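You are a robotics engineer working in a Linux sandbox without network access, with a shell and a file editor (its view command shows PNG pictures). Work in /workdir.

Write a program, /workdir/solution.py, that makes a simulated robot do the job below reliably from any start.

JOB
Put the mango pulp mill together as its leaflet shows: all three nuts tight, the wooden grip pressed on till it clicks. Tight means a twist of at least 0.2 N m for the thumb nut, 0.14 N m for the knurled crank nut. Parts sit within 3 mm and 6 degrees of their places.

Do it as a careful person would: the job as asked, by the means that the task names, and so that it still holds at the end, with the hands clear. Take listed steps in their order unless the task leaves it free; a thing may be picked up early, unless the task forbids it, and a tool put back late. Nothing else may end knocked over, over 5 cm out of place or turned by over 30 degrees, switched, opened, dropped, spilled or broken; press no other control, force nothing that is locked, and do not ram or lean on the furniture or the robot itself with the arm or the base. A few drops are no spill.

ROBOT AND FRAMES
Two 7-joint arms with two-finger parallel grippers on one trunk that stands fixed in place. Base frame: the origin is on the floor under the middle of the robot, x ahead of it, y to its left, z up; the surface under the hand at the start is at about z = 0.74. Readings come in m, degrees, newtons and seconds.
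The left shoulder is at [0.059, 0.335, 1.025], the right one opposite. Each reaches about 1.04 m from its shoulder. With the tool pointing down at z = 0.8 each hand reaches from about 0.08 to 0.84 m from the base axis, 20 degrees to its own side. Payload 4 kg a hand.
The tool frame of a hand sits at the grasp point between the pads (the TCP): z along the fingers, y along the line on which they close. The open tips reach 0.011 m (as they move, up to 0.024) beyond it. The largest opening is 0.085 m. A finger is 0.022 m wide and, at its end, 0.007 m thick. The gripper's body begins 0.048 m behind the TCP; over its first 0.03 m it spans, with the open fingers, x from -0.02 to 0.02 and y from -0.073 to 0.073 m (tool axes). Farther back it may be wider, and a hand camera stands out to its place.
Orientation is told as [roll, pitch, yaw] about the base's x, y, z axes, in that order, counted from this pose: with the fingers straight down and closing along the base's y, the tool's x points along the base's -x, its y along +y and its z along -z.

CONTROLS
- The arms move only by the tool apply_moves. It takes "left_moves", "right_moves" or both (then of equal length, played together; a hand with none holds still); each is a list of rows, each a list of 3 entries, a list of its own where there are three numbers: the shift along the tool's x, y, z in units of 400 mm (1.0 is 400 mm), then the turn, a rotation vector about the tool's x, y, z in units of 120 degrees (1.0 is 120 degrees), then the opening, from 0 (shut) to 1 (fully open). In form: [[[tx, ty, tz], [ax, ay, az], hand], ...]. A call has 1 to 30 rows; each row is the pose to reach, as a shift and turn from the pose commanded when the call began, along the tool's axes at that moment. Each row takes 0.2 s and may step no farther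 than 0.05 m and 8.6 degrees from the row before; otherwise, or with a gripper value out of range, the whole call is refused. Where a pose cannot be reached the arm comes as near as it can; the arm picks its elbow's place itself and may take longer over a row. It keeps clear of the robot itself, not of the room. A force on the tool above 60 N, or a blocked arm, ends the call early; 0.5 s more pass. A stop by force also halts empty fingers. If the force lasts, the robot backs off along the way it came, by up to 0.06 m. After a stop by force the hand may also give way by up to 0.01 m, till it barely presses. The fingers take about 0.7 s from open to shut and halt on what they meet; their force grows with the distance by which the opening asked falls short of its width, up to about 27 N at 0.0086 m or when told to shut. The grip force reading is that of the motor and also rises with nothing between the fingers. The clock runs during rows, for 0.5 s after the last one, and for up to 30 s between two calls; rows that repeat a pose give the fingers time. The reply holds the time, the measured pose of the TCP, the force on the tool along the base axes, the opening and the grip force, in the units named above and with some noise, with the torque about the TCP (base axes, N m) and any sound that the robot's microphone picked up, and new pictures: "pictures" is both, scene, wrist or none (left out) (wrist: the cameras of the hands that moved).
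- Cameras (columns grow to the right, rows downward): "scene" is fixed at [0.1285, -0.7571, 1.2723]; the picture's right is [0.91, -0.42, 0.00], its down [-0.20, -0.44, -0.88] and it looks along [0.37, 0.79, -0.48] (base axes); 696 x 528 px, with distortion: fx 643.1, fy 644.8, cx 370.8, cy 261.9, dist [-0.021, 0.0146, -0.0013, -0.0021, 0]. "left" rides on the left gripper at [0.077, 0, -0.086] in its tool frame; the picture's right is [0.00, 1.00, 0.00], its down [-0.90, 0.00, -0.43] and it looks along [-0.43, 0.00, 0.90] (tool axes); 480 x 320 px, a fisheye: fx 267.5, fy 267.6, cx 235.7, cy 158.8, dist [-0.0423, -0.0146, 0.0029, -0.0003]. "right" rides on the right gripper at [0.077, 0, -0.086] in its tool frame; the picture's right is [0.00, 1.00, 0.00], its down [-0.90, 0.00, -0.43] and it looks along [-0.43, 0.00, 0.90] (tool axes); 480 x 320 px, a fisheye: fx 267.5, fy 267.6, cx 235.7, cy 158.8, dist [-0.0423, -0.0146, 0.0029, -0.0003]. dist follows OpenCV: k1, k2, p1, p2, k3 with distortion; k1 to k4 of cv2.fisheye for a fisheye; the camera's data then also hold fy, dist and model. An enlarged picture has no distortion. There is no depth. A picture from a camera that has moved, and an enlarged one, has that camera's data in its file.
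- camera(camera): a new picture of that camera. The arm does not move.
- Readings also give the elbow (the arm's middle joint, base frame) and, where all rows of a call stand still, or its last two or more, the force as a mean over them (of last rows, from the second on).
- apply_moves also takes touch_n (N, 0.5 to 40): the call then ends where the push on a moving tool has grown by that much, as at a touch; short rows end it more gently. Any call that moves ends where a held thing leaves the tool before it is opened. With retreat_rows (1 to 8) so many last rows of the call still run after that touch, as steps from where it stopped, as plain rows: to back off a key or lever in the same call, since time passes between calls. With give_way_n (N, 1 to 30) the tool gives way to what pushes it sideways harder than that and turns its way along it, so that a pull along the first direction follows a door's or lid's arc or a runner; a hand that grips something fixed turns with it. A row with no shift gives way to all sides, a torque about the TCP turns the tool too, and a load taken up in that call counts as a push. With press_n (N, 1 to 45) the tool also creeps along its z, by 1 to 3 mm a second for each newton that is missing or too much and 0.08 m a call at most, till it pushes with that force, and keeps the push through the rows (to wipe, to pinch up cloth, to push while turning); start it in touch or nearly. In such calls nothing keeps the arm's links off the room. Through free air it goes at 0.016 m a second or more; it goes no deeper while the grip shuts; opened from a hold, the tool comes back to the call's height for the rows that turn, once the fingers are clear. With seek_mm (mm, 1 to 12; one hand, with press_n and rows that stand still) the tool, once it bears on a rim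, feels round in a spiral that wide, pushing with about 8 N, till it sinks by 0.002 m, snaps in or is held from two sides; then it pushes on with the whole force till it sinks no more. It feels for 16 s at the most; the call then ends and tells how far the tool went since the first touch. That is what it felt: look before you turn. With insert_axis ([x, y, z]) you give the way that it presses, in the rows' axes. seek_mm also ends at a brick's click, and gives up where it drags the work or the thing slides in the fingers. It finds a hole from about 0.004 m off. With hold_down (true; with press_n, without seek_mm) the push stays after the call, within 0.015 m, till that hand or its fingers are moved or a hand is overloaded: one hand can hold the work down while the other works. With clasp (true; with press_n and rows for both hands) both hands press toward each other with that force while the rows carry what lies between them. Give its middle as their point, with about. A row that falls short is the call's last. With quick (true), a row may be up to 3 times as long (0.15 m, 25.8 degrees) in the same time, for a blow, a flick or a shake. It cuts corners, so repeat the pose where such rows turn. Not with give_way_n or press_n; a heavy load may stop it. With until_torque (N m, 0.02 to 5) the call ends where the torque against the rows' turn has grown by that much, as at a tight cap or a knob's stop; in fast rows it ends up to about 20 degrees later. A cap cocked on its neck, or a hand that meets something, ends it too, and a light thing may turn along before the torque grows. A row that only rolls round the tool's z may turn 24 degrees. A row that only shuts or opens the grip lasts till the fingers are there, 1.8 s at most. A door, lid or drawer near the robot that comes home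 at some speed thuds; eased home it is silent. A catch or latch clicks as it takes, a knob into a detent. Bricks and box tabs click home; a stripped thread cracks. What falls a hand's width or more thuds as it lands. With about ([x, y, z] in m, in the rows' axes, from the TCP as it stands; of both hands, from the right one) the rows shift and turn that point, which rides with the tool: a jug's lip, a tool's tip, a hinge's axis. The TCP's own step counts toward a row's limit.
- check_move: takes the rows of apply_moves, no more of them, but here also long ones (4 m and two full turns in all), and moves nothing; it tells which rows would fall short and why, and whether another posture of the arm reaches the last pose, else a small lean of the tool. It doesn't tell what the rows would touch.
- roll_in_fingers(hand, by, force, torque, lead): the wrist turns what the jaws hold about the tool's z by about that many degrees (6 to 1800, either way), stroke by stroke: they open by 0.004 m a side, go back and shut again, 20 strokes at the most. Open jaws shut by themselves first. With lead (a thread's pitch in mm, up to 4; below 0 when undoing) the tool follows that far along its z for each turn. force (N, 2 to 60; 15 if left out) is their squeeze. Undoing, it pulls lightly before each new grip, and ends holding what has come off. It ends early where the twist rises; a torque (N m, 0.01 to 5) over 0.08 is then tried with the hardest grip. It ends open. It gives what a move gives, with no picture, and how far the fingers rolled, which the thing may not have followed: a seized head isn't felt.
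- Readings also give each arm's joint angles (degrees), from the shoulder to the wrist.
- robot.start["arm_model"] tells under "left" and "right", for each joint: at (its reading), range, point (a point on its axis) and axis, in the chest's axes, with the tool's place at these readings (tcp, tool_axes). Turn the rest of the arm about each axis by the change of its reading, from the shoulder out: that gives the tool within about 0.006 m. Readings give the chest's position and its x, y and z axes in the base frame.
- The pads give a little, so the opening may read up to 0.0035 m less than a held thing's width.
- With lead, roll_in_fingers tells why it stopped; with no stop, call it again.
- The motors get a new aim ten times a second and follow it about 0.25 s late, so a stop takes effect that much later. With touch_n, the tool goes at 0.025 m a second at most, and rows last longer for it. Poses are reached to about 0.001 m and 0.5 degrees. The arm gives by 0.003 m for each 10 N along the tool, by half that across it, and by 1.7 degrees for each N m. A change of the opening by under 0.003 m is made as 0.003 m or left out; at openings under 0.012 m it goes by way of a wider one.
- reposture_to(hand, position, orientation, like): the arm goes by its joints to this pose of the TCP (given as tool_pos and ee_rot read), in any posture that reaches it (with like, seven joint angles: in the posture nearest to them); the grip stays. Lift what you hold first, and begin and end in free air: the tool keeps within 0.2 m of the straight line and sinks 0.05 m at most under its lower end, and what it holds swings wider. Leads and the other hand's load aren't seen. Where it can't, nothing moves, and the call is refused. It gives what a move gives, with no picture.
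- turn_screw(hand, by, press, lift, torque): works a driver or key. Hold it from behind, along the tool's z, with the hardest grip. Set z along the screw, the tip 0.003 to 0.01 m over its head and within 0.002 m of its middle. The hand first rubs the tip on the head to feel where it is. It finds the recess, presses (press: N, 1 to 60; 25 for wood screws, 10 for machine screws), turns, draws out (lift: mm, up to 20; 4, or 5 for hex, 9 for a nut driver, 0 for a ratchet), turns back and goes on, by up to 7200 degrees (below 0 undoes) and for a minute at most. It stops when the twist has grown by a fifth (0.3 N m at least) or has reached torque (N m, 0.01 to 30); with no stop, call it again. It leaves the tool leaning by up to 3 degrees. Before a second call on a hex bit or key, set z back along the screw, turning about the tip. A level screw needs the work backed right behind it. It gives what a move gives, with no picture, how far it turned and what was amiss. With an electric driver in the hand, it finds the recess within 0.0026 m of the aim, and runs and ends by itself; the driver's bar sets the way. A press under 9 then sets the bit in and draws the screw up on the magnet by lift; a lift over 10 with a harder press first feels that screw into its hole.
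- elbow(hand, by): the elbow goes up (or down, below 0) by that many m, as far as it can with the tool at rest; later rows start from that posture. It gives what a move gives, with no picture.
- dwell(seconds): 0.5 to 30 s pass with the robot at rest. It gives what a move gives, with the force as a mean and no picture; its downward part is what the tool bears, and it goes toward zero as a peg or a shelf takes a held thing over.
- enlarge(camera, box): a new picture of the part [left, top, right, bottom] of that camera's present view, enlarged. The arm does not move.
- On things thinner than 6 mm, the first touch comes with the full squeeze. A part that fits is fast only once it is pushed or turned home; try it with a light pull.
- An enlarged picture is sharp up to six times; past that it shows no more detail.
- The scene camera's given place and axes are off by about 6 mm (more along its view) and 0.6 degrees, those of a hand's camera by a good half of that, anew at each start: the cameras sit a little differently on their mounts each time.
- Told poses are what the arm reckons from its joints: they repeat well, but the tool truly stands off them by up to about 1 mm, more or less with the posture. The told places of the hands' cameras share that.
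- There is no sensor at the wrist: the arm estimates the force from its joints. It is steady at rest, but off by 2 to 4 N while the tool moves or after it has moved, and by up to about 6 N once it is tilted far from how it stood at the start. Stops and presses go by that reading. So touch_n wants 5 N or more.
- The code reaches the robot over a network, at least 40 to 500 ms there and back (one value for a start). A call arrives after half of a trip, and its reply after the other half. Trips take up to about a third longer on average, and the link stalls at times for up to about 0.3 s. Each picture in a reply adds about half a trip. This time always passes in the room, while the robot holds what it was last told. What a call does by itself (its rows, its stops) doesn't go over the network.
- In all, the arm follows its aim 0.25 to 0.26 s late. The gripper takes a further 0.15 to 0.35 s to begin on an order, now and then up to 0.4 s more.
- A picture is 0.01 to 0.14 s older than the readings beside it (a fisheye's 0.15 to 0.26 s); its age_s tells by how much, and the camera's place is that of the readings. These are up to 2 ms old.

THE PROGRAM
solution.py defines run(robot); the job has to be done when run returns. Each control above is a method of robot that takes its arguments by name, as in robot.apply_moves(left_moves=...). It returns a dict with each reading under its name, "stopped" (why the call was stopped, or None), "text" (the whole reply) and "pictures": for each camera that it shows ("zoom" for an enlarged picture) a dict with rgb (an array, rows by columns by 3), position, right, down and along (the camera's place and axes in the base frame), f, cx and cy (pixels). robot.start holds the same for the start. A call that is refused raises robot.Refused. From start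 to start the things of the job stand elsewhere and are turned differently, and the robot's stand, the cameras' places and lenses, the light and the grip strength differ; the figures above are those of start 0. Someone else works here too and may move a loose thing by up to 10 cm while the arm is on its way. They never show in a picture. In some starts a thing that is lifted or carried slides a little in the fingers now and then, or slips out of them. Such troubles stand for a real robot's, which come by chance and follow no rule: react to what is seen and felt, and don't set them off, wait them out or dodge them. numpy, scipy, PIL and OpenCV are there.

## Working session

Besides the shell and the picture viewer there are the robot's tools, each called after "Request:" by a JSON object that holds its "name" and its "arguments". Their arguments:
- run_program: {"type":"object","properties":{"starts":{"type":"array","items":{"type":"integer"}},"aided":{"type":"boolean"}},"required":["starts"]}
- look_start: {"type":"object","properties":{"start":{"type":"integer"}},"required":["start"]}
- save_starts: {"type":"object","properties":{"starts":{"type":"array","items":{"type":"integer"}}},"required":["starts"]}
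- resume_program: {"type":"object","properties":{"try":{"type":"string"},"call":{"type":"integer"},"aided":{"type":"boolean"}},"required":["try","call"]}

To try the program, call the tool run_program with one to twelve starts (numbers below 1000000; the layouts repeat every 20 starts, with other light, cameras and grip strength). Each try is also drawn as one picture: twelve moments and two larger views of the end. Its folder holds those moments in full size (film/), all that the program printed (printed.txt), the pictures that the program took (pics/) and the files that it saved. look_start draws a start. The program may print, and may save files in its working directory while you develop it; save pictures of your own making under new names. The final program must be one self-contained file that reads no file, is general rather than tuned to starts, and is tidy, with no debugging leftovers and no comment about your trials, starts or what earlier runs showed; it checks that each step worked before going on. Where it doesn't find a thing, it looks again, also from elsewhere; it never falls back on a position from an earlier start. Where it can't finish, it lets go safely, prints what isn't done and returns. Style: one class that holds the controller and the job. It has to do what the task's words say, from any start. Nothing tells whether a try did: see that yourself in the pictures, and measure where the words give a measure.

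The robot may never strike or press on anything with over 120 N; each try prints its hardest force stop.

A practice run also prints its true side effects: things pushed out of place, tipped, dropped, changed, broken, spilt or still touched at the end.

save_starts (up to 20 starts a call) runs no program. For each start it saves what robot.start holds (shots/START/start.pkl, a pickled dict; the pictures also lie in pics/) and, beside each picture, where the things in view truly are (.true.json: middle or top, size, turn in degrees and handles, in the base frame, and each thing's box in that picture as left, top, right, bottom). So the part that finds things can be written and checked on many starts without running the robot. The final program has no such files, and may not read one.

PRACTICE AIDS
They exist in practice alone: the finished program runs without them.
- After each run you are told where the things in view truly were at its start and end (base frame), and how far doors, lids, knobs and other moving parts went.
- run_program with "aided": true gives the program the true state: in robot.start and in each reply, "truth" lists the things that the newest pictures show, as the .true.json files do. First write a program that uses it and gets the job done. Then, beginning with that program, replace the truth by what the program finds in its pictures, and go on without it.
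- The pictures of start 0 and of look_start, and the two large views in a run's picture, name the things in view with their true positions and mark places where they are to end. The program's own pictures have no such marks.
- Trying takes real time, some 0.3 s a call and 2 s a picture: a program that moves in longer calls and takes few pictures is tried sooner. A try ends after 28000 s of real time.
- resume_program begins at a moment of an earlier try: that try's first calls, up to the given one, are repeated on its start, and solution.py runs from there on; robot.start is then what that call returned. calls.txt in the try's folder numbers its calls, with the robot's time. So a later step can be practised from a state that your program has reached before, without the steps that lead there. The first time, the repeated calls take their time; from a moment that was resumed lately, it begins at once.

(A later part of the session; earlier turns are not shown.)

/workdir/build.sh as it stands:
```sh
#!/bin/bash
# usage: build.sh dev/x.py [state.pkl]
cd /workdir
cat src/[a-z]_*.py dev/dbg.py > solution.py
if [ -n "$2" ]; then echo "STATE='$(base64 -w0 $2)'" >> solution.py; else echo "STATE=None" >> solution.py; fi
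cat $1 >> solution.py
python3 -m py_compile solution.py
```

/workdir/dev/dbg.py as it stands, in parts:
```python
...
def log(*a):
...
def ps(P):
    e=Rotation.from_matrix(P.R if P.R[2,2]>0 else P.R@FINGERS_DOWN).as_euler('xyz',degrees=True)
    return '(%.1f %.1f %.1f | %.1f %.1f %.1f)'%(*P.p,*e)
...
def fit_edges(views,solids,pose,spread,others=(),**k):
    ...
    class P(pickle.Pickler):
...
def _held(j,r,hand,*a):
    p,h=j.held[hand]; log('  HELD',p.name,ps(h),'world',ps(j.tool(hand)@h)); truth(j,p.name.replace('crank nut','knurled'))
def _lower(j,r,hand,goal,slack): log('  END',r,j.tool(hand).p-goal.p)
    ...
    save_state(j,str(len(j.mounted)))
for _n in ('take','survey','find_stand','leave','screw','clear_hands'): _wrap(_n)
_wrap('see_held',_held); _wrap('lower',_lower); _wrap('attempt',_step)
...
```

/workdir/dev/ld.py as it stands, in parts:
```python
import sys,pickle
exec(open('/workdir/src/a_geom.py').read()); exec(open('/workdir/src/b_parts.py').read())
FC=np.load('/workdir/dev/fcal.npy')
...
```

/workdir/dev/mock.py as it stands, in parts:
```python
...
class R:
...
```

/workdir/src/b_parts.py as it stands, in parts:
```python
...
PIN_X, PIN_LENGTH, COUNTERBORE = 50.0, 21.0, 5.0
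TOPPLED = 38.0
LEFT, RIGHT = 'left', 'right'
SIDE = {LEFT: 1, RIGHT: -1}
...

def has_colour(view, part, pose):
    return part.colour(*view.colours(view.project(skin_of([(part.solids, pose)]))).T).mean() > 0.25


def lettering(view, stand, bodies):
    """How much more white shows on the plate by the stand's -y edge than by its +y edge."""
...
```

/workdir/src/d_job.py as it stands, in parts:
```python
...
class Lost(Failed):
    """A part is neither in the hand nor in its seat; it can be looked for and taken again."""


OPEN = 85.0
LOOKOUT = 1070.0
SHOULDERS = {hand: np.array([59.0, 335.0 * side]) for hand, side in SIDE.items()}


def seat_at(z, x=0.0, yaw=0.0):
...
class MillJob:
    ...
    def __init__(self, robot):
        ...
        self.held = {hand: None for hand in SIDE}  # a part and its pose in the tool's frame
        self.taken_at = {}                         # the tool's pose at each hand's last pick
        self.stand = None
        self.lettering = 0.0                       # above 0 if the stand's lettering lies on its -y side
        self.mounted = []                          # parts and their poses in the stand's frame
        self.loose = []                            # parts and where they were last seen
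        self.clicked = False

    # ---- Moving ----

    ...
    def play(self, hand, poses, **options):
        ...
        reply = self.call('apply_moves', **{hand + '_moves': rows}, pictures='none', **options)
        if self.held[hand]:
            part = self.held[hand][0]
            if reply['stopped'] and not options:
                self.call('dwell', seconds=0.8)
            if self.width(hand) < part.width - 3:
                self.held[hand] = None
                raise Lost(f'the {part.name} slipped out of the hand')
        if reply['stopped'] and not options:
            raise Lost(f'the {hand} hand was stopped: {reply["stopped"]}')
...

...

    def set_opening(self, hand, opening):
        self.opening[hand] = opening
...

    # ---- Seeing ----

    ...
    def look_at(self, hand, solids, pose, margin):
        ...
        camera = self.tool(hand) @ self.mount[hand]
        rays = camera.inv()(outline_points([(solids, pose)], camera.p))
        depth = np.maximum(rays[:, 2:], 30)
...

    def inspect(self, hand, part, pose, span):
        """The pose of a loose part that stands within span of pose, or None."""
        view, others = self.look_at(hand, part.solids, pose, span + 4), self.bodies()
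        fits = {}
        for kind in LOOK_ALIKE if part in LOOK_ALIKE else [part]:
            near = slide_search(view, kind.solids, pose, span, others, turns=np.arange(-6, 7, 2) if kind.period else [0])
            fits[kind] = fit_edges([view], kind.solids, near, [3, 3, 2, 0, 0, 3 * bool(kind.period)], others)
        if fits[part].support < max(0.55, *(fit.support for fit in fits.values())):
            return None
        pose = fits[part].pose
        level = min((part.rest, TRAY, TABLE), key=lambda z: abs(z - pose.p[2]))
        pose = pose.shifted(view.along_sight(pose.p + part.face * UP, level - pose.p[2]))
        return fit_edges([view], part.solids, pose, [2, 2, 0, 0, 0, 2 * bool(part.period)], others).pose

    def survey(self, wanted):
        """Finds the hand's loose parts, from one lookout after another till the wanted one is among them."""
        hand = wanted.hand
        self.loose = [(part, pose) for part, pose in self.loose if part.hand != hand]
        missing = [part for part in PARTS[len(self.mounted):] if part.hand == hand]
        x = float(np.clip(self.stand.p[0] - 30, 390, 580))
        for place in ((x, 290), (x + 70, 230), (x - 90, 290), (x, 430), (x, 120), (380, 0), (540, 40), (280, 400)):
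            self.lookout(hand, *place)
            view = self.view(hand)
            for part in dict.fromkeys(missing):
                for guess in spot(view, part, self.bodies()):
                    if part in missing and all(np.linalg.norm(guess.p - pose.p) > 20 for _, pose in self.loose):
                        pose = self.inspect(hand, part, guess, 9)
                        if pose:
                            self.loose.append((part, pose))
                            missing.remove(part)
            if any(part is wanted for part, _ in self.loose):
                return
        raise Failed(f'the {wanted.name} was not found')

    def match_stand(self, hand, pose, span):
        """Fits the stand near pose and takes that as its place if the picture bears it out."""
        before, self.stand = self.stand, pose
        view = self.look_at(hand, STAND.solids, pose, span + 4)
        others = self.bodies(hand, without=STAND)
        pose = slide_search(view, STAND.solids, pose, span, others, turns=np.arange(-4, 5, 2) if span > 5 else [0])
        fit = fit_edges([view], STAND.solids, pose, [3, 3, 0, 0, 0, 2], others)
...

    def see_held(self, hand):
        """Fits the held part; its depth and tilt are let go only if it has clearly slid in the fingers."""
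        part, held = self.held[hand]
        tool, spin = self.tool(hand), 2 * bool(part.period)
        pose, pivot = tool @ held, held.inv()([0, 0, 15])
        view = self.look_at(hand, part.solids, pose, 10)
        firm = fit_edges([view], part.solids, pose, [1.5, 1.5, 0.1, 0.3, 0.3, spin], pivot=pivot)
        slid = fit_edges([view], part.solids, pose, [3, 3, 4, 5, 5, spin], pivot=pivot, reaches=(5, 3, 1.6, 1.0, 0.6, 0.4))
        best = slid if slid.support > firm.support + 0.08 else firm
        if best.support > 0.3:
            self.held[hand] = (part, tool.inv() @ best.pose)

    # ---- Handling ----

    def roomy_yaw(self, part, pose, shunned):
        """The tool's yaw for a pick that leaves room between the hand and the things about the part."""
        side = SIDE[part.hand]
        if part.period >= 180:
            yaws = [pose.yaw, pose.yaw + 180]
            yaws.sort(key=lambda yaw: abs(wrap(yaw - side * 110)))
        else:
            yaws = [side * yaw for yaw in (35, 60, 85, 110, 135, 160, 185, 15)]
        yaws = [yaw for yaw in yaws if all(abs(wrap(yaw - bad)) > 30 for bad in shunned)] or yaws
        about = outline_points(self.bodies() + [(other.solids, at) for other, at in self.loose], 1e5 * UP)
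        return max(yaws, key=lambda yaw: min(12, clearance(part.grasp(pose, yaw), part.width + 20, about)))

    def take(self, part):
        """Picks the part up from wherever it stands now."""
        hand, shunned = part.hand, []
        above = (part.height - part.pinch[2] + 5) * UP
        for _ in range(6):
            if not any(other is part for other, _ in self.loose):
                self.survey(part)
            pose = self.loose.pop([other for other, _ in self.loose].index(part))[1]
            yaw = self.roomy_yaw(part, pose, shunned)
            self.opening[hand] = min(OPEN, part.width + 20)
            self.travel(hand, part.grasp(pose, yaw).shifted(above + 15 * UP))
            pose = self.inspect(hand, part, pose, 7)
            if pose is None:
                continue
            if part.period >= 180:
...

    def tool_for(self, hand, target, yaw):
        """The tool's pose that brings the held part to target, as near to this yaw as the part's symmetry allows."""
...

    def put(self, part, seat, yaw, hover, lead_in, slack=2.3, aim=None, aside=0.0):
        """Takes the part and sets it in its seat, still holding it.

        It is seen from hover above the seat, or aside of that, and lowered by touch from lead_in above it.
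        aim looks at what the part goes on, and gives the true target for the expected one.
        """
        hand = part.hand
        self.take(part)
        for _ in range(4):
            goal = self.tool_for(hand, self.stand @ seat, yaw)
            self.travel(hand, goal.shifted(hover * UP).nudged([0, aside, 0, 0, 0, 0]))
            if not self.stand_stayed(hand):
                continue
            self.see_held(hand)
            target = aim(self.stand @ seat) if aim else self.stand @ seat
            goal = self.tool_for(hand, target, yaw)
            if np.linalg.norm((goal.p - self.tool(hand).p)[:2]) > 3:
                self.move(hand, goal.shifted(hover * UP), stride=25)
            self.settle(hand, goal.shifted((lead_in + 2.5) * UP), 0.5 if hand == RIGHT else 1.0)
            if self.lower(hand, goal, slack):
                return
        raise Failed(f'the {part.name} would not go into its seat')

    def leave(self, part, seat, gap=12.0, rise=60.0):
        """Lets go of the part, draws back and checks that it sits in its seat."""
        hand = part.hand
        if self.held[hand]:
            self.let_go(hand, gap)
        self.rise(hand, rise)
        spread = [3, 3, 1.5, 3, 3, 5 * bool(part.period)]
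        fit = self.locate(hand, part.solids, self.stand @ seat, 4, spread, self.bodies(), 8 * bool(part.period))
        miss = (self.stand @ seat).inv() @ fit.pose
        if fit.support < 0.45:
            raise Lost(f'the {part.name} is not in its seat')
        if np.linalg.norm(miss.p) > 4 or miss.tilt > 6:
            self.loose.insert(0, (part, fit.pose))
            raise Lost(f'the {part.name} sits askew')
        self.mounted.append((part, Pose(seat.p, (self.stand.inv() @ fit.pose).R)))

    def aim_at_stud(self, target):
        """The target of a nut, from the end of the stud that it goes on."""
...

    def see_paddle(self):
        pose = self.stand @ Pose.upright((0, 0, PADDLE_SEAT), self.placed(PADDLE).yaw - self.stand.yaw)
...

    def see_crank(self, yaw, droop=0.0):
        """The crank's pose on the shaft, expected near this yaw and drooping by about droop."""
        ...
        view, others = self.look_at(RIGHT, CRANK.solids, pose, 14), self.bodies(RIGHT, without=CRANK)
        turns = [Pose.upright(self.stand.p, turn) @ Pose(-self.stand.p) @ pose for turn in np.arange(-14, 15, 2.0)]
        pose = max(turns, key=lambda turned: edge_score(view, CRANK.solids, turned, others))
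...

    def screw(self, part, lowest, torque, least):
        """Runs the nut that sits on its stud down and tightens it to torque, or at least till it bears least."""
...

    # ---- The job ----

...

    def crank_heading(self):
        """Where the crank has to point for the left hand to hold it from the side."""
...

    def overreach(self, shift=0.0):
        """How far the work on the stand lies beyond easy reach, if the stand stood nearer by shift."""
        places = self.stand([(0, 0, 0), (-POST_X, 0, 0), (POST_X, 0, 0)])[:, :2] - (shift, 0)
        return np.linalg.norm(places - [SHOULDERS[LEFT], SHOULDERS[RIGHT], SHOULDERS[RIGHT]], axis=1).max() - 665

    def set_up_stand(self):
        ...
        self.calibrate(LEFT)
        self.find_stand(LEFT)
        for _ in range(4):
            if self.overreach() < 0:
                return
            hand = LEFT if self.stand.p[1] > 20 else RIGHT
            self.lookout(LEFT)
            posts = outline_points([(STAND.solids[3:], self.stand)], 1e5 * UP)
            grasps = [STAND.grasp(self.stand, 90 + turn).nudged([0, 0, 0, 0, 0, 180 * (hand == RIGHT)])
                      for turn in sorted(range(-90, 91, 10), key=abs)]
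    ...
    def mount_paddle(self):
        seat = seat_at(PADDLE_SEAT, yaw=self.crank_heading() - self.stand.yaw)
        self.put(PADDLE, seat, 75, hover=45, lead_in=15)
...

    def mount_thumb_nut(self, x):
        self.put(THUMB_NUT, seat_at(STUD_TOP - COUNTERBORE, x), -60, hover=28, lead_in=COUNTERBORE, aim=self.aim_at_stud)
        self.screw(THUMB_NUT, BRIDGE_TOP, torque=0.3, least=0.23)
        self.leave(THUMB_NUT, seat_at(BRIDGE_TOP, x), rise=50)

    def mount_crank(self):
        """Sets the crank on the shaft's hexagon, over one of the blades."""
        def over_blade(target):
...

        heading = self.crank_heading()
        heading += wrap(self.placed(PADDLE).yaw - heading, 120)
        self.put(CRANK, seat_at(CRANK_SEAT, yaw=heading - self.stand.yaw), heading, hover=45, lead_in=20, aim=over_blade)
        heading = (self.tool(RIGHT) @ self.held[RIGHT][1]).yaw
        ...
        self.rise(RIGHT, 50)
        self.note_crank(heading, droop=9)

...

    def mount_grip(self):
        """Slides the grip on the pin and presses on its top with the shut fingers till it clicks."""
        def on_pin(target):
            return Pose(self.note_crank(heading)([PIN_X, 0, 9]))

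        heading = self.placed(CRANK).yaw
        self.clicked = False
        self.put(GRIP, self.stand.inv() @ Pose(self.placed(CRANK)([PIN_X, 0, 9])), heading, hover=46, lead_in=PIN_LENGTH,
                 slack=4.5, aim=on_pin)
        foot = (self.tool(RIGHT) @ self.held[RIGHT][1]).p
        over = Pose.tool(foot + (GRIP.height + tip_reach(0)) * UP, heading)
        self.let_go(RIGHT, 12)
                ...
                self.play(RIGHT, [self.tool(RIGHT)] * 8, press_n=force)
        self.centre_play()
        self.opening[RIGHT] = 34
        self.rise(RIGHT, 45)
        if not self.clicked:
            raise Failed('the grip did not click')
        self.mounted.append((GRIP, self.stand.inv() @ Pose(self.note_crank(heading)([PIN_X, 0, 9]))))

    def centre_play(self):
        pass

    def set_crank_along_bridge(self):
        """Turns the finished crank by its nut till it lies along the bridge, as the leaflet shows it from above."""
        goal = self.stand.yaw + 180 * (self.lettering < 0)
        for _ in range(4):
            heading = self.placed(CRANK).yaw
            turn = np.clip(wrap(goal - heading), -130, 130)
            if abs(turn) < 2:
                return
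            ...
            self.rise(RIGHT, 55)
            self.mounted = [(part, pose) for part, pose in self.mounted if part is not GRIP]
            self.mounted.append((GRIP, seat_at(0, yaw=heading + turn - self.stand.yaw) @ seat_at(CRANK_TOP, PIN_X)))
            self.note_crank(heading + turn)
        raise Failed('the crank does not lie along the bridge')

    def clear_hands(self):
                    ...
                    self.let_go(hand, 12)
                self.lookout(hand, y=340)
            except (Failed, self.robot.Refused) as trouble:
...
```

```bash
cd /workdir; python3 - <<'E'
p='src/b_parts.py'; s=open(p).read()
a=s.index('def has_colour('); b=s.index('def lettering')
s=s[:a]+s[b:]
open(p,'w').write(s)

p='src/d_job.py'; s=open(p).read()
def rep(a,b):
    global s
    assert s.count(a)==1,(a,s.count(a)); s=s.replace(a,b)
def swap(start,end,new):
    global s
    a=s.index(start); b=s.index(end,a); s=s[:a]+new+s[b:]
rep('''    """A part is neither in the hand nor in its seat; it can be looked for and taken again."""''','''    """A step lost its part or was stopped on the way, and can be begun again."""''')
rep('''LOOKOUT = 1070.0
SHOULDERS = {hand: np.array([59.0, 335.0 * side]) for hand, side in SIDE.items()}
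''','''LOOKOUT = 1070.0
SHOULDERS = {hand: np.array([59.0, 335.0 * side, 1025.0]) for hand, side in SIDE.items()}
FORK = 85.0  # where the crank points while the left hand holds it from the side
''')
rep('''        self.taken_at = {}                         # the tool's pose at each hand's last pick
        self.stand = None
''','''        self.taken_at = {}                         # the tool's and the part's pose at each hand's last pick
        self.stand = None
        self.first_place = None                    # where the stand was first seen, in front of the leaflet
''')
rep('''        self.clicked = False

    # ---- Moving''','''        self.homes = {}                            # where each kind of part last stood upright
        self.fallen = set()                        # parts that may lie any way up
        self.clicked = False

    # ---- Moving''')
rep('''                self.held[hand] = None
                raise Lost(f'the {part.name} slipped''','''                self.held[hand] = None
                self.fallen.add(part)
                raise Lost(f'the {part.name} slipped''')
swap('    def set_opening(','    # ---- Seeing','''    def ease_down(self, hand, goal, within):
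        """Comes down to goal, the last stretch by touch, and tells whether the way was free."""
        self.move(hand, goal.shifted(min(13, self.tool(hand).p[2] - goal.p[2]) * UP), stride=20)
        if self.move(hand, goal, stride=4.5, touch_n=9):
            return False
        self.settle(hand, goal, within)
        return True

    def set_opening(self, hand, opening):
        self.opening[hand] = opening
        self.play(hand, [self.tool(hand)] * 2)

    def let_go(self, hand, gap):
        self.held[hand] = None
        self.set_opening(hand, min(OPEN, self.width(hand) + gap))

    def rise(self, hand, by):
        self.move(hand, self.tool(hand).shifted(by * UP), stride=25, rest=2)

    def mind_elbow(self, hand):
        """Raises an elbow that has swung out toward the side of the room."""
        if SIDE[hand] * self.reading[hand + '_elbow'][1] > 0.5:
            self.call('elbow', hand=hand, by=0.2)

    def travel(self, hand, goal):
        """Rises till the hand and its load clear the mill, crosses over and comes down to goal."""
        here = self.tool(hand)
        top = max([STUD_TOP] + [pose.p[2] + part.height for part, pose in self.mounted])
        load = here.p[2] - self.held[hand][0].lowest(here @ self.held[hand][1]) if self.held[hand] else 0
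        height = TABLE + top + 18 + max(25, load)
        if here.p[2] < height - 5:
            self.move(hand, Pose([*here.p[:2], height], here.R))
        self.mind_elbow(hand)
        if height > goal.p[2] + 5:
            self.move(hand, Pose([*goal.p[:2], height], goal.R))
            self.mind_elbow(hand)
        self.move(hand, goal, rest=3)

    def lookout(self, hand, x=400.0, y=290.0):
        """Takes the hand high over a place; y counts toward its own side."""
        self.travel(hand, Pose.tool([x, SIDE[hand] * y, LOOKOUT], SIDE[hand] * 15, np.clip((470 - x) / 7, 0, 20)))

    def sweep(self, hand, centre, angle, **options):
        """Swings the tool about the vertical through centre."""
        turns = np.linspace(0, angle, int(min(26, abs(angle) / 1.5)) + 2)[1:]
        self.play(hand, [self.tool(hand).spun(turn, centre) for turn in (*turns, angle, angle)], **options)

''')
rep("rays = camera.inv()(outline_points([(solids, pose)], camera.p))","rays = camera.inv()(skin_of([(solids, pose)]))")
swap('    def inspect(','    def match_stand','''    def inspect(self, hand, part, pose, span):
        """The fit of a loose part that is within span of pose, or None."""
        fallen, others = part in self.fallen, self.bodies()
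        view = self.look_at(hand, part.solids, pose, span + 4 + fallen * part.height / 2)
        fit = (fit_fallen if fallen else fit_standing)(view, part, pose, span, others)
        rivals = [kind for kind in LOOK_ALIKE if part in LOOK_ALIKE and kind is not part]
        standing = Pose([*fit.pose(part.middle)[:2], TRAY])
        if fit.support < max([0.53] + [fit_standing(view, kind, standing, span, others).support for kind in rivals]):
            return None
        rise = min(np.array([part.rest, TRAY, TABLE]) - part.lowest(fit.pose), key=abs)
        if abs(rise) < 8:
            fit.pose = fit.pose.shifted(view.along_sight(fit.pose(part.middle * 2), rise))
        if fit.pose.tilt < 1:
            fit.pose = fit_edges([view], part.solids, fit.pose, [2, 2, 0, 0, 0, 2 * bool(part.period)], others).pose
        return fit

    def by_leaflet(self, point):
        """Whether a point lies back by the leaflet, whose pictures look like parts."""
        x, y, _ = point - self.first_place
        return x > 110 + 0.4 * abs(y)

    def search(self, view, part, count, match):
        """Looks closer at the likely places in a wide view, and notes up to count parts of one kind."""
        fits = []
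        for guess in spot(view, part, self.bodies() + [(other.solids, at) for other, at in self.loose], match):
            if sum(fit.support > 0.65 for fit in fits) < count and not self.by_leaflet(guess.p):
                fit = self.inspect(part.hand, part, guess, 9 if match is match_outline else min(14 + part.radius / 4, 28))
                if fit and all(np.linalg.norm(fit.pose.p - other.pose.p) > 15 for other in fits):
                    fits.append(fit)
        self.loose += [(part, fit.pose) for fit in sorted(fits, key=lambda fit: -fit.support)[:count]]

    def is_found(self, wanted):
        return any(part is wanted for part, _ in self.loose)

    def survey(self, wanted):
        """Finds the hand's loose parts, from one lookout after another till the wanted one is among them."""
        hand = wanted.hand
        self.loose = [(part, pose) for part, pose in self.loose if part.hand != hand]
        needed = [part for part in PARTS[len(self.mounted):] if part.hand == hand]
        x = float(np.clip(self.stand.p[0] - 30, 390, 580))
        places = ((x, 290), (x + 60, 230), (x - 90, 290), (x, 400), (x, 120), (x, 270), (380, 0), (540, 40), (320, 400))
        for count, place in enumerate(places):
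            self.lookout(hand, *place)
            view = self.view(hand)
            for part in dict.fromkeys(needed):
                missing = needed.count(part) - sum(other is part for other, _ in self.loose)
                if missing:
                    self.search(view, part, missing, match_outline)
            if wanted in self.fallen and not self.is_found(wanted):
                self.search(view, wanted, 1, match_blot)
            if self.is_found(wanted):
                return
            if count == 1:
                self.fallen.add(wanted)
        raise Failed(f'the {wanted.name} was not found')

''')
swap('    def see_held(','    def tool_for(','''    def see_held(self, hand):
        """Fits the held part, and tells whether it still sits in the fingers much as it was taken."""
        part, held = self.held[hand]
        tool, spin = self.tool(hand), 2 * bool(part.period)
        pose, pivot = tool @ held, held.inv()([0, 0, 15])
        view = self.look_at(hand, part.solids, pose, 14)
        firm = fit_edges([view], part.solids, pose, [1.5, 1.5, 0.1, 0.3, 0.3, spin], pivot=pivot)
        slid = max((fit_edges([view], part.solids, start, [3, 3, 4, 5, 5, spin], pivot=pivot, reaches=(5, 3, 1.6, 1.0, 0.6, 0.4))
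                    for start in (pose, slide_search(view, part.solids, pose, 14, ways=tool.R.T[2:]))),
                   key=lambda fit: fit.support)
        best = slid if slid.support > firm.support + 0.1 else firm
        if best.support < 0.4:
            return False
        self.held[hand] = (part, tool.inv() @ best.pose)
        taken_with, taken_from = self.taken_at[hand]
        change = self.held[hand][1] @ taken_from.inv() @ taken_with
        return np.linalg.norm(change([0, 0, 15]) - [0, 0, 15]) < 5.5 and change.tilt < 8

    # ---- Handling ----

    def obstacles(self, part):
        """Points on what stands about the part: the mill, the other parts, the bridge's rests and the leaflet."""
        bodies = self.bodies() + [(other.solids, pose) for other, pose in self.loose]
        if BRIDGE in self.homes and part is not BRIDGE:
            bodies.append((BRIDGE.solids, self.homes[BRIDGE].shifted(-BRIDGE.height * UP)))
        leaflet = [(140 + 0.3 * z, y, z) for y in range(-280, 281, 14) for z in range(0, 270, 14)]
        return np.vstack([skin_of(bodies), self.first_place + leaflet])

    def room(self, hand, tool, opening, points):
        """The hand's least margin at this pose, up to 12: to points, to the tray, to the side and to the ends of its reach."""
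        wrist, lean = tool([0, 0, -310]), 180 - tool.tilt
        reach = np.linalg.norm(wrist - SHOULDERS[hand])
        return min(12, clearance(tool, opening, points), tool(corners(CAMERA_AND_WRIST))[:, 2].min() - TRAY - 6,
                   (reach - 240 - lean) / 2, (735 - reach - lean) / 2, (585 - abs(wrist[1])) / 2)

    def choose_grasp(self, part, pose, shunned):
        """The tool's yaw and pitch for a pick that leaves it room; it leans toward the top of a toppled part."""
        hand, bearing, points = part.hand, part.bearing(pose), self.obstacles(part)
        yaws = [SIDE[hand] * yaw for yaw in (35, 60, 85, 110, 135, 160, 185, 15, 210, 235, 260)]
        if bearing is not None:
            yaws = sorted([bearing, bearing + 180], key=lambda yaw: abs(wrap(yaw - SIDE[hand] * 110)))
        yaws = [yaw for yaw in yaws if all(abs(wrap(yaw - bad)) > 30 for bad in shunned)] or yaws

        def room(choice):
            return self.room(hand, part.grasp(pose, *choice), part.width + 20, points)

        if pose.tilt < TOPPLED:
            choices = [(yaw, pitch) for yaw in yaws for pitch in (0, 4, -4, 8, -8, 12, -12)]
            return max(choices, key=lambda choice: room(choice) - abs(choice[1]) / 2)
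        leans = np.arange(0, min(50, pose.tilt - 35), 5)
        choices = [(yaw, lean if yaw == bearing else -lean) for yaw in yaws for lean in leans]
        return max(choices, key=lambda choice: 20 * min(5, room(choice)) + abs(choice[1]) + 20 * (choice[1] <= 0))

    def pinch(self, part, grasp, way_in):
        """Goes in along the fingers, shuts them, and tells whether they hold the part."""
        hand = part.hand
        self.settle(hand, grasp.nudged([0, 0, -way_in, 0, 0, 0]), 1.5)
        if self.move(hand, grasp, stride=4.5, touch_n=9) and np.linalg.norm(self.tool(hand).p - grasp.p) > 3:
            return False
        self.settle(hand, grasp, 1.0)
        self.set_opening(hand, 0)
        if abs(self.width(hand) - part.width) < 3:
            return True
        self.set_opening(hand, min(OPEN, part.width + 20))
        return False

    def take(self, part):
        """Picks the part up from wherever it is now, after standing it up if it has toppled."""
        hand, shunned = part.hand, []
        for _ in range(10):
            if not self.is_found(part):
                self.survey(part)
            seen = self.loose.pop([other for other, _ in self.loose].index(part))[1]
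            yaw, pitch = self.choose_grasp(part, seen, shunned)
            way_in = part.height - part.pinch[2] + 5 if seen.tilt < TOPPLED else 34
            self.opening[hand] = min(OPEN, part.width + 20)
            self.travel(hand, part.grasp(seen, yaw, pitch).nudged([0, 0, -way_in - 15, 0, 0, 0]))
            fit = self.inspect(hand, part, seen, 7)
            if fit is None:
                continue
            if (seen.inv() @ fit.pose).tilt > 20:
                self.loose.insert(0, (part, fit.pose))
                continue
            if fit.pose.tilt < 1:
                self.homes[part] = fit.pose
            grasp = part.grasp(fit.pose, yaw, pitch)
            if not self.pinch(part, grasp, way_in):
                shunned.append(yaw)
                continue
            self.taken_at[hand] = (self.tool(hand), fit.pose)
            held = self.tool(hand).inv() @ fit.pose
            self.held[hand] = (part, held.shifted([0, (grasp.inv() @ fit.pose).p[1] - held.p[1], 0]))
            if fit.pose.tilt < TOPPLED:
                return
            self.set_down(hand, self.righting(hand))
        raise Failed(f'the {part.name} could not be picked up')

    def righting(self, hand):
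        """The tool's pose that stands the held part where it came from, as near to upright as there is room for."""
        part, held = self.held[hand]
        home, points = self.homes.get(part, self.taken_at[hand][1]), self.obstacles(part)

        def standing(yaw, pitch):
            turned = Pose.tool((0, 0, 0), yaw, pitch) @ held
            tool = part.laid(turned, np.r_[home.p[:2], TRAY]) @ held.inv()
            return tool.shifted(max(0, TRAY - lowest_tip(tool, part.width + 12)) * UP)

        def room(tool):
            return self.room(hand, tool, part.width + 12, points)

        for pitch in sorted(range(-45, 76, 4), key=lambda pitch: (Pose.tool((0, 0, 0), 0, pitch) @ held).tilt):
            tool = max((standing(SIDE[hand] * yaw, pitch) for yaw in range(0, 300, 15)), key=room)
            if room(tool) > 5:
                return tool
        return self.taken_at[hand][0]

    def set_down(self, hand, goal):
        """Sets what the hand holds down by touch, with the tool at goal, and lets go."""
        self.travel(hand, goal.shifted(18 * UP))
        self.move(hand, goal.shifted(-12 * UP), stride=2, touch_n=7)
        self.let_go(hand, 12)
        self.move(hand, self.tool(hand).nudged([0, 0, -25, 0, 0, 0]), stride=8)

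''')
swap('    def put(','    def aim_at_stud','''    def put(self, part, seat, yaw, hover, lead_in, slack=2.3, aim=None, aside=0.0):
        """Takes the part and sets it in its seat, still holding it.

        It is seen from hover above the seat, or aside of that, and lowered by touch from lead_in above it.
        aim looks at what the part goes on, and gives the true target for the expected one.
        """
        hand, regrips = part.hand, 0
        for _ in range(8):
            if not self.held[hand]:
                self.take(part)
            goal = self.tool_for(hand, self.stand @ seat, yaw)
            self.travel(hand, goal.shifted(hover * UP).nudged([0, aside, 0, 0, 0, 0]))
            if not self.stand_stayed(hand):
                continue
            if not self.see_held(hand) and regrips < 3:
                regrips += 1
                self.set_down(hand, self.taken_at[hand][0])
                self.loose.insert(0, (part, self.taken_at[hand][1]))
                continue
            target = aim(self.stand @ seat) if aim else self.stand @ seat
            goal = self.tool_for(hand, target, yaw)
            if np.linalg.norm((goal.p - self.tool(hand).p)[:2]) > 3:
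                self.move(hand, goal.shifted(hover * UP), stride=25)
            if self.ease_down(hand, goal.shifted((lead_in + 2.5) * UP), 0.5 if hand == RIGHT else 1.0):
                if self.lower(hand, goal, slack):
                    return
        raise Failed(f'the {part.name} would not go into its seat')

    def leave(self, part, seat, gap=12.0, rise=60.0):
        """Lets go of the part, draws back and checks, from more sides if need be, that it sits in its seat."""
        hand, spin = part.hand, bool(part.period)
        if self.held[hand]:
            self.let_go(hand, gap)
        self.rise(hand, rise)
        for turn in (0, 50, 50):
            if turn:
                here = self.tool(hand)
                self.travel(hand, Pose.tool([*here.p[:2], max(here.p[2], TABLE + 250)], here.yaw + SIDE[hand] * turn))
                self.stand_stayed(hand)
            fit = self.locate(hand, part.solids, self.stand @ seat, 4, [3, 3, 1.5, 3, 3, 5 * spin], self.bodies(), 8 * spin)
            miss = (self.stand @ seat).inv() @ fit.pose
            if fit.support > 0.45 and np.linalg.norm(miss.p) < 4 and miss.tilt < 6:
                self.mounted.append((part, Pose(seat.p, (self.stand.inv() @ fit.pose).R)))
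                return
        self.fallen.add(part)
        self.loose.insert(0, (part, fit.pose))
        raise Lost(f'the {part.name} is not in its seat')

''')
swap('    def see_paddle(','    def see_crank','''    def see_paddle(self, yaw=None):
        """The paddle's pose in the hopper, expected near this yaw or as it was put in."""
        pose = Pose.upright(self.stand(PADDLE_SEAT * UP), self.placed(PADDLE).yaw if yaw is None else yaw)
        fit = self.locate(RIGHT, PADDLE.solids, pose, 1, [0.7, 0.7, 0, 1.5, 1.5, 5], self.bodies(RIGHT, without=PADDLE), 12)
        return fit.pose if fit.support > 0.45 else pose

''')
rep("turns = [Pose.upright(self.stand.p, turn) @ Pose(-self.stand.p) @ pose for turn in np.arange(-14, 15, 2.0)]","turns = [pose.spun(turn, self.stand.p) for turn in np.arange(-14, 15, 2.0)]")
swap('    def screw(','    # ---- The job','''    def screw(self, part, seat, lowest, torque, least):
        """Runs the nut that sits on its stud down and tightens it to torque, or at least till it bears least."""
        axis = (self.tool(RIGHT) @ self.held[RIGHT][1]).p[:2]
        self.let_go(RIGHT, 8)
        rolled, stops = 0.0, 0
        for _ in range(11):
            height = TABLE + max(lowest, seat.p[2] - rolled / 360)
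            self.settle(RIGHT, part.grasp(Pose([*axis, height]), self.tool(RIGHT).yaw), 0.7)
            reply = self.call('roll_in_fingers', hand=RIGHT, lead=1.0, torque=torque if rolled < 2900 else least,
                              by=max(180.0, 2900 - rolled) if 1100 < rolled < 2900 else 1100.0)
            self.opening[RIGHT] = self.width(RIGHT)
            rolled += reply.get('fingers rolled', 0.0)
            if 'nothing' in str(reply['stopped']):
                self.fallen.add(part)
                raise Lost(f'the {part.name} came off its stud')
            stops = stops + 1 if 'twist' in str(reply['stopped']) and rolled > 1700 else 0
            if stops == 2:
                return
        raise Failed(f'the {part.name} did not get tight')

''')
swap('    def crank_heading(','    def overreach','')
rep("np.linalg.norm(places - [SHOULDERS[LEFT], SHOULDERS[RIGHT], SHOULDERS[RIGHT]], axis=1).max() - 665","max(np.linalg.norm(place - SHOULDERS[hand][:2]) for place, hand in zip(places, (LEFT, RIGHT, RIGHT))) - 665")
rep('''        self.find_stand(LEFT)
        for _ in range(4):''','''        self.find_stand(LEFT)
        if self.first_place is None:
            self.first_place = self.stand.p
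        for _ in range(4):''')
rep("posts = outline_points([(STAND.solids[3:], self.stand)], 1e5 * UP)","posts = skin_of([(STAND.solids[3:], self.stand)])")
rep("STAND.grasp(self.stand, 90 + turn)","STAND.grasp(self.stand, 90 + turn)")
rep("yaw=self.crank_heading() - self.stand.yaw)","yaw=FORK - self.stand.yaw)")
swap('    def mount_thumb_nut(','    def mount_crank(','''    def mount_thumb_nut(self, x):
        seat = seat_at(STUD_TOP - COUNTERBORE, x)
        self.put(THUMB_NUT, seat, -60, hover=28, lead_in=COUNTERBORE, aim=self.aim_at_stud)
        self.screw(THUMB_NUT, seat, BRIDGE_TOP, torque=0.3, least=0.23)
        self.leave(THUMB_NUT, seat_at(BRIDGE_TOP, x), rise=50)

''')
rep('''        heading = self.crank_heading()
        heading += wrap(self.placed(PADDLE).yaw - heading, 120)
''','''        heading = FORK + wrap(self.placed(PADDLE).yaw - FORK, 120)
''')
swap('        self.note_crank(heading, droop=9)','    def mount_grip','''        fit = self.see_crank(heading, droop=9)
        if fit.support < 0.45:
            self.fallen.add(CRANK)
            raise Lost('the crank is not on the shaft')
        self.mounted.append((CRANK, self.stand.inv() @ fit.pose))

    def note_crank(self, heading):
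        """Notes where the level crank points, and the grip with it once that is on."""
        crank = seat_at(CRANK_SEAT, yaw=heading - self.stand.yaw)
        poses = {CRANK: crank, GRIP: crank @ Pose(PIN_FOOT)}
        self.mounted = [(part, poses.get(part, pose)) for part, pose in self.mounted]

    def glide(self, hand, goal):
        """Moves through free air in short stretches, and minds the elbow after each."""
        for left in (4, 3, 2, 1):
            here = self.tool(hand)
            angles, turn = self.turn_to(hand, goal)
            self.move(hand, Pose.tool(here.p + (goal.p - here.p) / left, *(angles + turn / left)))
            self.mind_elbow(hand)

    @contextmanager
    def crank_held(self):
        """Keeps the crank from turning by the left hand's fingers, which stand astride its pin like a fork."""
        heading = self.placed(CRANK).yaw
        tips = self.stand.p + polar(PIN_X - 6, heading, CRANK_TOP + 13.5)
        fork = Pose.tool(tips, heading + 180, -75).nudged([0, 0, -tip_reach(10), 0, 0, 0])
        out = polar(1, heading)
        raised = Pose([*(fork.p + 130 * out)[:2], 1060], fork.R)
        parked = Pose.tool([460, 330, 1060], heading + 180)
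        self.opening[LEFT] = 30
        self.move(LEFT, parked)
        try:
            self.glide(LEFT, raised)
            self.move(LEFT, fork.shifted(70 * out))
            self.settle(LEFT, fork.shifted(25 * out), 1.5)
            self.move(LEFT, fork, stride=4, touch_n=8)
            self.set_opening(LEFT, 11)
            yield
        finally:
            self.set_opening(LEFT, 30)
            self.move(LEFT, self.tool(LEFT).shifted(80 * out), stride=15)
            self.move(LEFT, raised)
            self.glide(LEFT, parked)

    def swing_crank(self, heading):
        """Carries the crank's pin round in the fork."""
        start = self.placed(CRANK).yaw
        turns = np.linspace(0, wrap(heading - start), int(abs(wrap(heading - start)) / 3) + 2)[1:]
        poses = [self.tool(LEFT).shifted(polar(PIN_X, start + turn) - polar(PIN_X, start)) for turn in turns]
        self.play(LEFT, poses + poses[-1:] * 2)
        self.note_crank(heading)

    def mount_crank_nut(self):
        seat = seat_at(PADDLE_SEAT + SHAFT_TOP - COUNTERBORE)
        self.put(CRANK_NUT, seat, -60, hover=28, lead_in=COUNTERBORE, aim=self.aim_at_stud)
        with self.crank_held():
            self.screw(CRANK_NUT, seat, CRANK_TOP, torque=0.25, least=0.18)
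            self.note_crank(self.placed(CRANK).yaw)
            self.leave(CRANK_NUT, seat_at(CRANK_TOP), rise=50)
            self.centre_crank()

    def centre_crank(self):
        """Tightening leaves the crank at one end of its play on the hexagon; this brings it back over its blade.

        The fork holds the crank while the right hand pinches a blade beside the bridge and turns the paddle.
        """
        rest = self.placed(CRANK).yaw
        side = rest + 70 + (self.stand.yaw + 20 - rest) % 180
        heading = rest + wrap(side + 6 - rest, 120)
        self.opening[RIGHT] = 13
        self.swing_crank(heading)
        self.set_opening(LEFT, 0)
        try:
            for spring in (4, 5, 6, 7, None):
                self.travel(RIGHT, Pose.tool(self.stand.p + polar(45, side, 255), side))
                self.stand_stayed(RIGHT)
                crank = self.see_crank(heading)
                heading = crank.pose.yaw if crank.support > 0.45 else heading
                paddle = self.see_paddle(heading - 6)
                lag = wrap(heading - paddle.yaw, 120)
                if abs(lag) < 3:
                    return
                if spring is None:
                    raise Failed(f'it still stands {lag:.0f} degrees off')
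                self.turn_paddle(paddle, side + wrap(paddle.yaw - side, 120), lag, np.sign(lag) * spring)
        except Failed as trouble:
            print(f'The crank could not be centred over its blade: {trouble}.')
            self.opening[RIGHT] = 13
            self.rise(RIGHT, TABLE + 255 - self.tool(RIGHT).p[2])
        finally:
            self.set_opening(LEFT, 11)
            self.swing_crank(rest)

    def turn_paddle(self, paddle, blade, turn, spring):
        """Pinches the blade that points this way and turns it, going further by spring for what the hands give."""
        tips = Pose.tool(paddle.p + polar(29.5, blade, HUB_TOP - 11), blade, 15)
        grasp = tips.nudged([0, 0, -tip_reach(13), 0, 0, 0])
        self.settle(RIGHT, grasp.nudged([0, 0, -48, 0, 0, 0]), 1.0)
        if not self.move(RIGHT, grasp, stride=4, touch_n=8):
            self.set_opening(RIGHT, 0)
            self.sweep(RIGHT, paddle.p, turn + spring, touch_n=25)
            self.sweep(RIGHT, paddle.p, -spring)
            self.set_opening(RIGHT, 13)
        self.move(RIGHT, self.tool(RIGHT).nudged([0, 0, -50, 0, 0, 0]), stride=8)

''')
swap('        def on_pin(target):','        foot = (self','''        def on_pin(target):
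            crank = self.see_crank(heading)
            return Pose(crank.pose(PIN_FOOT)) if crank.support > 0.45 else target

        heading = self.placed(CRANK).yaw
        self.clicked = False
        self.put(GRIP, self.stand.inv() @ Pose(self.placed(CRANK)(PIN_FOOT)), heading, hover=46, lead_in=PIN_LENGTH,
                 slack=4.5, aim=on_pin)
''')
swap('        self.centre_play()\n        self.opening','    def set_crank_along','''        self.opening[RIGHT] = 34
        self.rise(RIGHT, 45)
        if not self.clicked:
            raise Failed('the grip did not click')
        self.mounted.append((GRIP, Pose()))
        self.see_grip((foot - self.stand.p))

    def see_grip(self, expected):
        """Notes where the crank points, by its grip, which is expected in this direction from the shaft."""
        self.note_crank(np.degrees(np.arctan2(expected[1], expected[0])))
        fit = self.locate(RIGHT, GRIP.solids, self.placed(GRIP), 9, [3, 3, 0, 0, 0, 0], self.bodies(without=GRIP))
        if fit.support > 0.45:
            x, y, _ = fit.pose.p - self.stand.p
            self.note_crank(np.degrees(np.arctan2(y, x)))

''')
swap('''            self.mounted = [(part, pose) for part, pose in self.mounted if part is not GRIP]''',"        raise Failed('the crank does not lie",'''            self.see_grip(polar(1, heading + turn))
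''')
rep("if abs(turn) < 2:","if abs(turn) < 2.5:")
swap('                if self.held[hand]:\n                    self.travel(hand, self.taken_at','                self.lookout(hand, y=340)','''                if self.held[hand]:
                    self.set_down(hand, self.taken_at[hand][0])
''')
s=s.replace("self.see_grip((foot - self.stand.p))","self.see_grip(foot - self.stand.p)")
open(p,'w').write(s)
p='src/b_parts.py'; s=open(p).read()
s=s.replace("TOPPLED = 38.0\n","PIN_FOOT = (PIN_X, 0.0, CRANK_TOP - CRANK_SEAT)\nTOPPLED = 38.0  # a part that leans more than this is stood up before it is used\n")
open(p,'w').write(s)
p='dev/dbg.py'; s=open(p).read()
s=s.replace("'screw','clear_hands'): _wrap(_n)","'screw','clear_hands','set_down','righting'): _wrap(_n)\n_wrap('centre_crank',lambda j,r:rel(j,'centred')); _wrap('turn_paddle',lambda j,r,*a:rel(j,'turned %.1f %.1f'%a[2:])); _wrap('swing_crank',lambda j,r,*a:rel(j,'swung'))\n_wrap('choose_grasp',lambda j,r,part,pose,sh:log('  GRASP',ps(pose),'tilt %.0f'%pose.tilt,r,'room %.1f'%j.room(part.hand,part.grasp(pose,*r),part.width+20,j.obstacles(part))))")
s=s.replace("log('  HELD',p.name,ps(h),","log('  HELD',r,p.name,ps(h),")
s=s.replace("if P.R[2,2]>0 else","if P.R[2,2]>0.2 else")
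open(p,'w').write(s)
E
echo > dev/empty.py; ./build.sh dev/empty.py; for s in 7 13 1; do python3 dev/mock.py $s 2>&1 | tail -5; grep -E '!!!|GRASP' /tmp/mock/log.txt | cut -c1-150 | head -20; done
```

```text
  File "<string>", line 718, in call
  File "/workdir/dev/mock.py", line 28, in apply_moves
    reach=np.linalg.norm(P([0,0,-310])-[*SHOULDERS[h],1025])
                         ~~~~~~~~~~~~~^~~~~~~~~~~~~~~~~~~~~
ValueError: operands could not be broadcast together with shapes (3,) (4,) 
!!! set_up_stand ValueError operands could not be broadcast together with shapes (3,) (4,) 
  File "<string>", line 718, in call
  File "/workdir/dev/mock.py", line 28, in apply_moves
    reach=np.linalg.norm(P([0,0,-310])-[*SHOULDERS[h],1025])
                         ~~~~~~~~~~~~~^~~~~~~~~~~~~~~~~~~~~
ValueError: operands could not be broadcast together with shapes (3,) (4,) 
!!! set_up_stand ValueError operands could not be broadcast together with shapes (3,) (4,) 
  File "<string>", line 718, in call
  File "/workdir/dev/mock.py", line 28, in apply_moves
    reach=np.linalg.norm(P([0,0,-310])-[*SHOULDERS[h],1025])
                         ~~~~~~~~~~~~~^~~~~~~~~~~~~~~~~~~~~
ValueError: operands could not be broadcast together with shapes (3,) (4,) 
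!!! set_up_stand ValueError operands could not be broadcast together with shapes (3,) (4,) 
```

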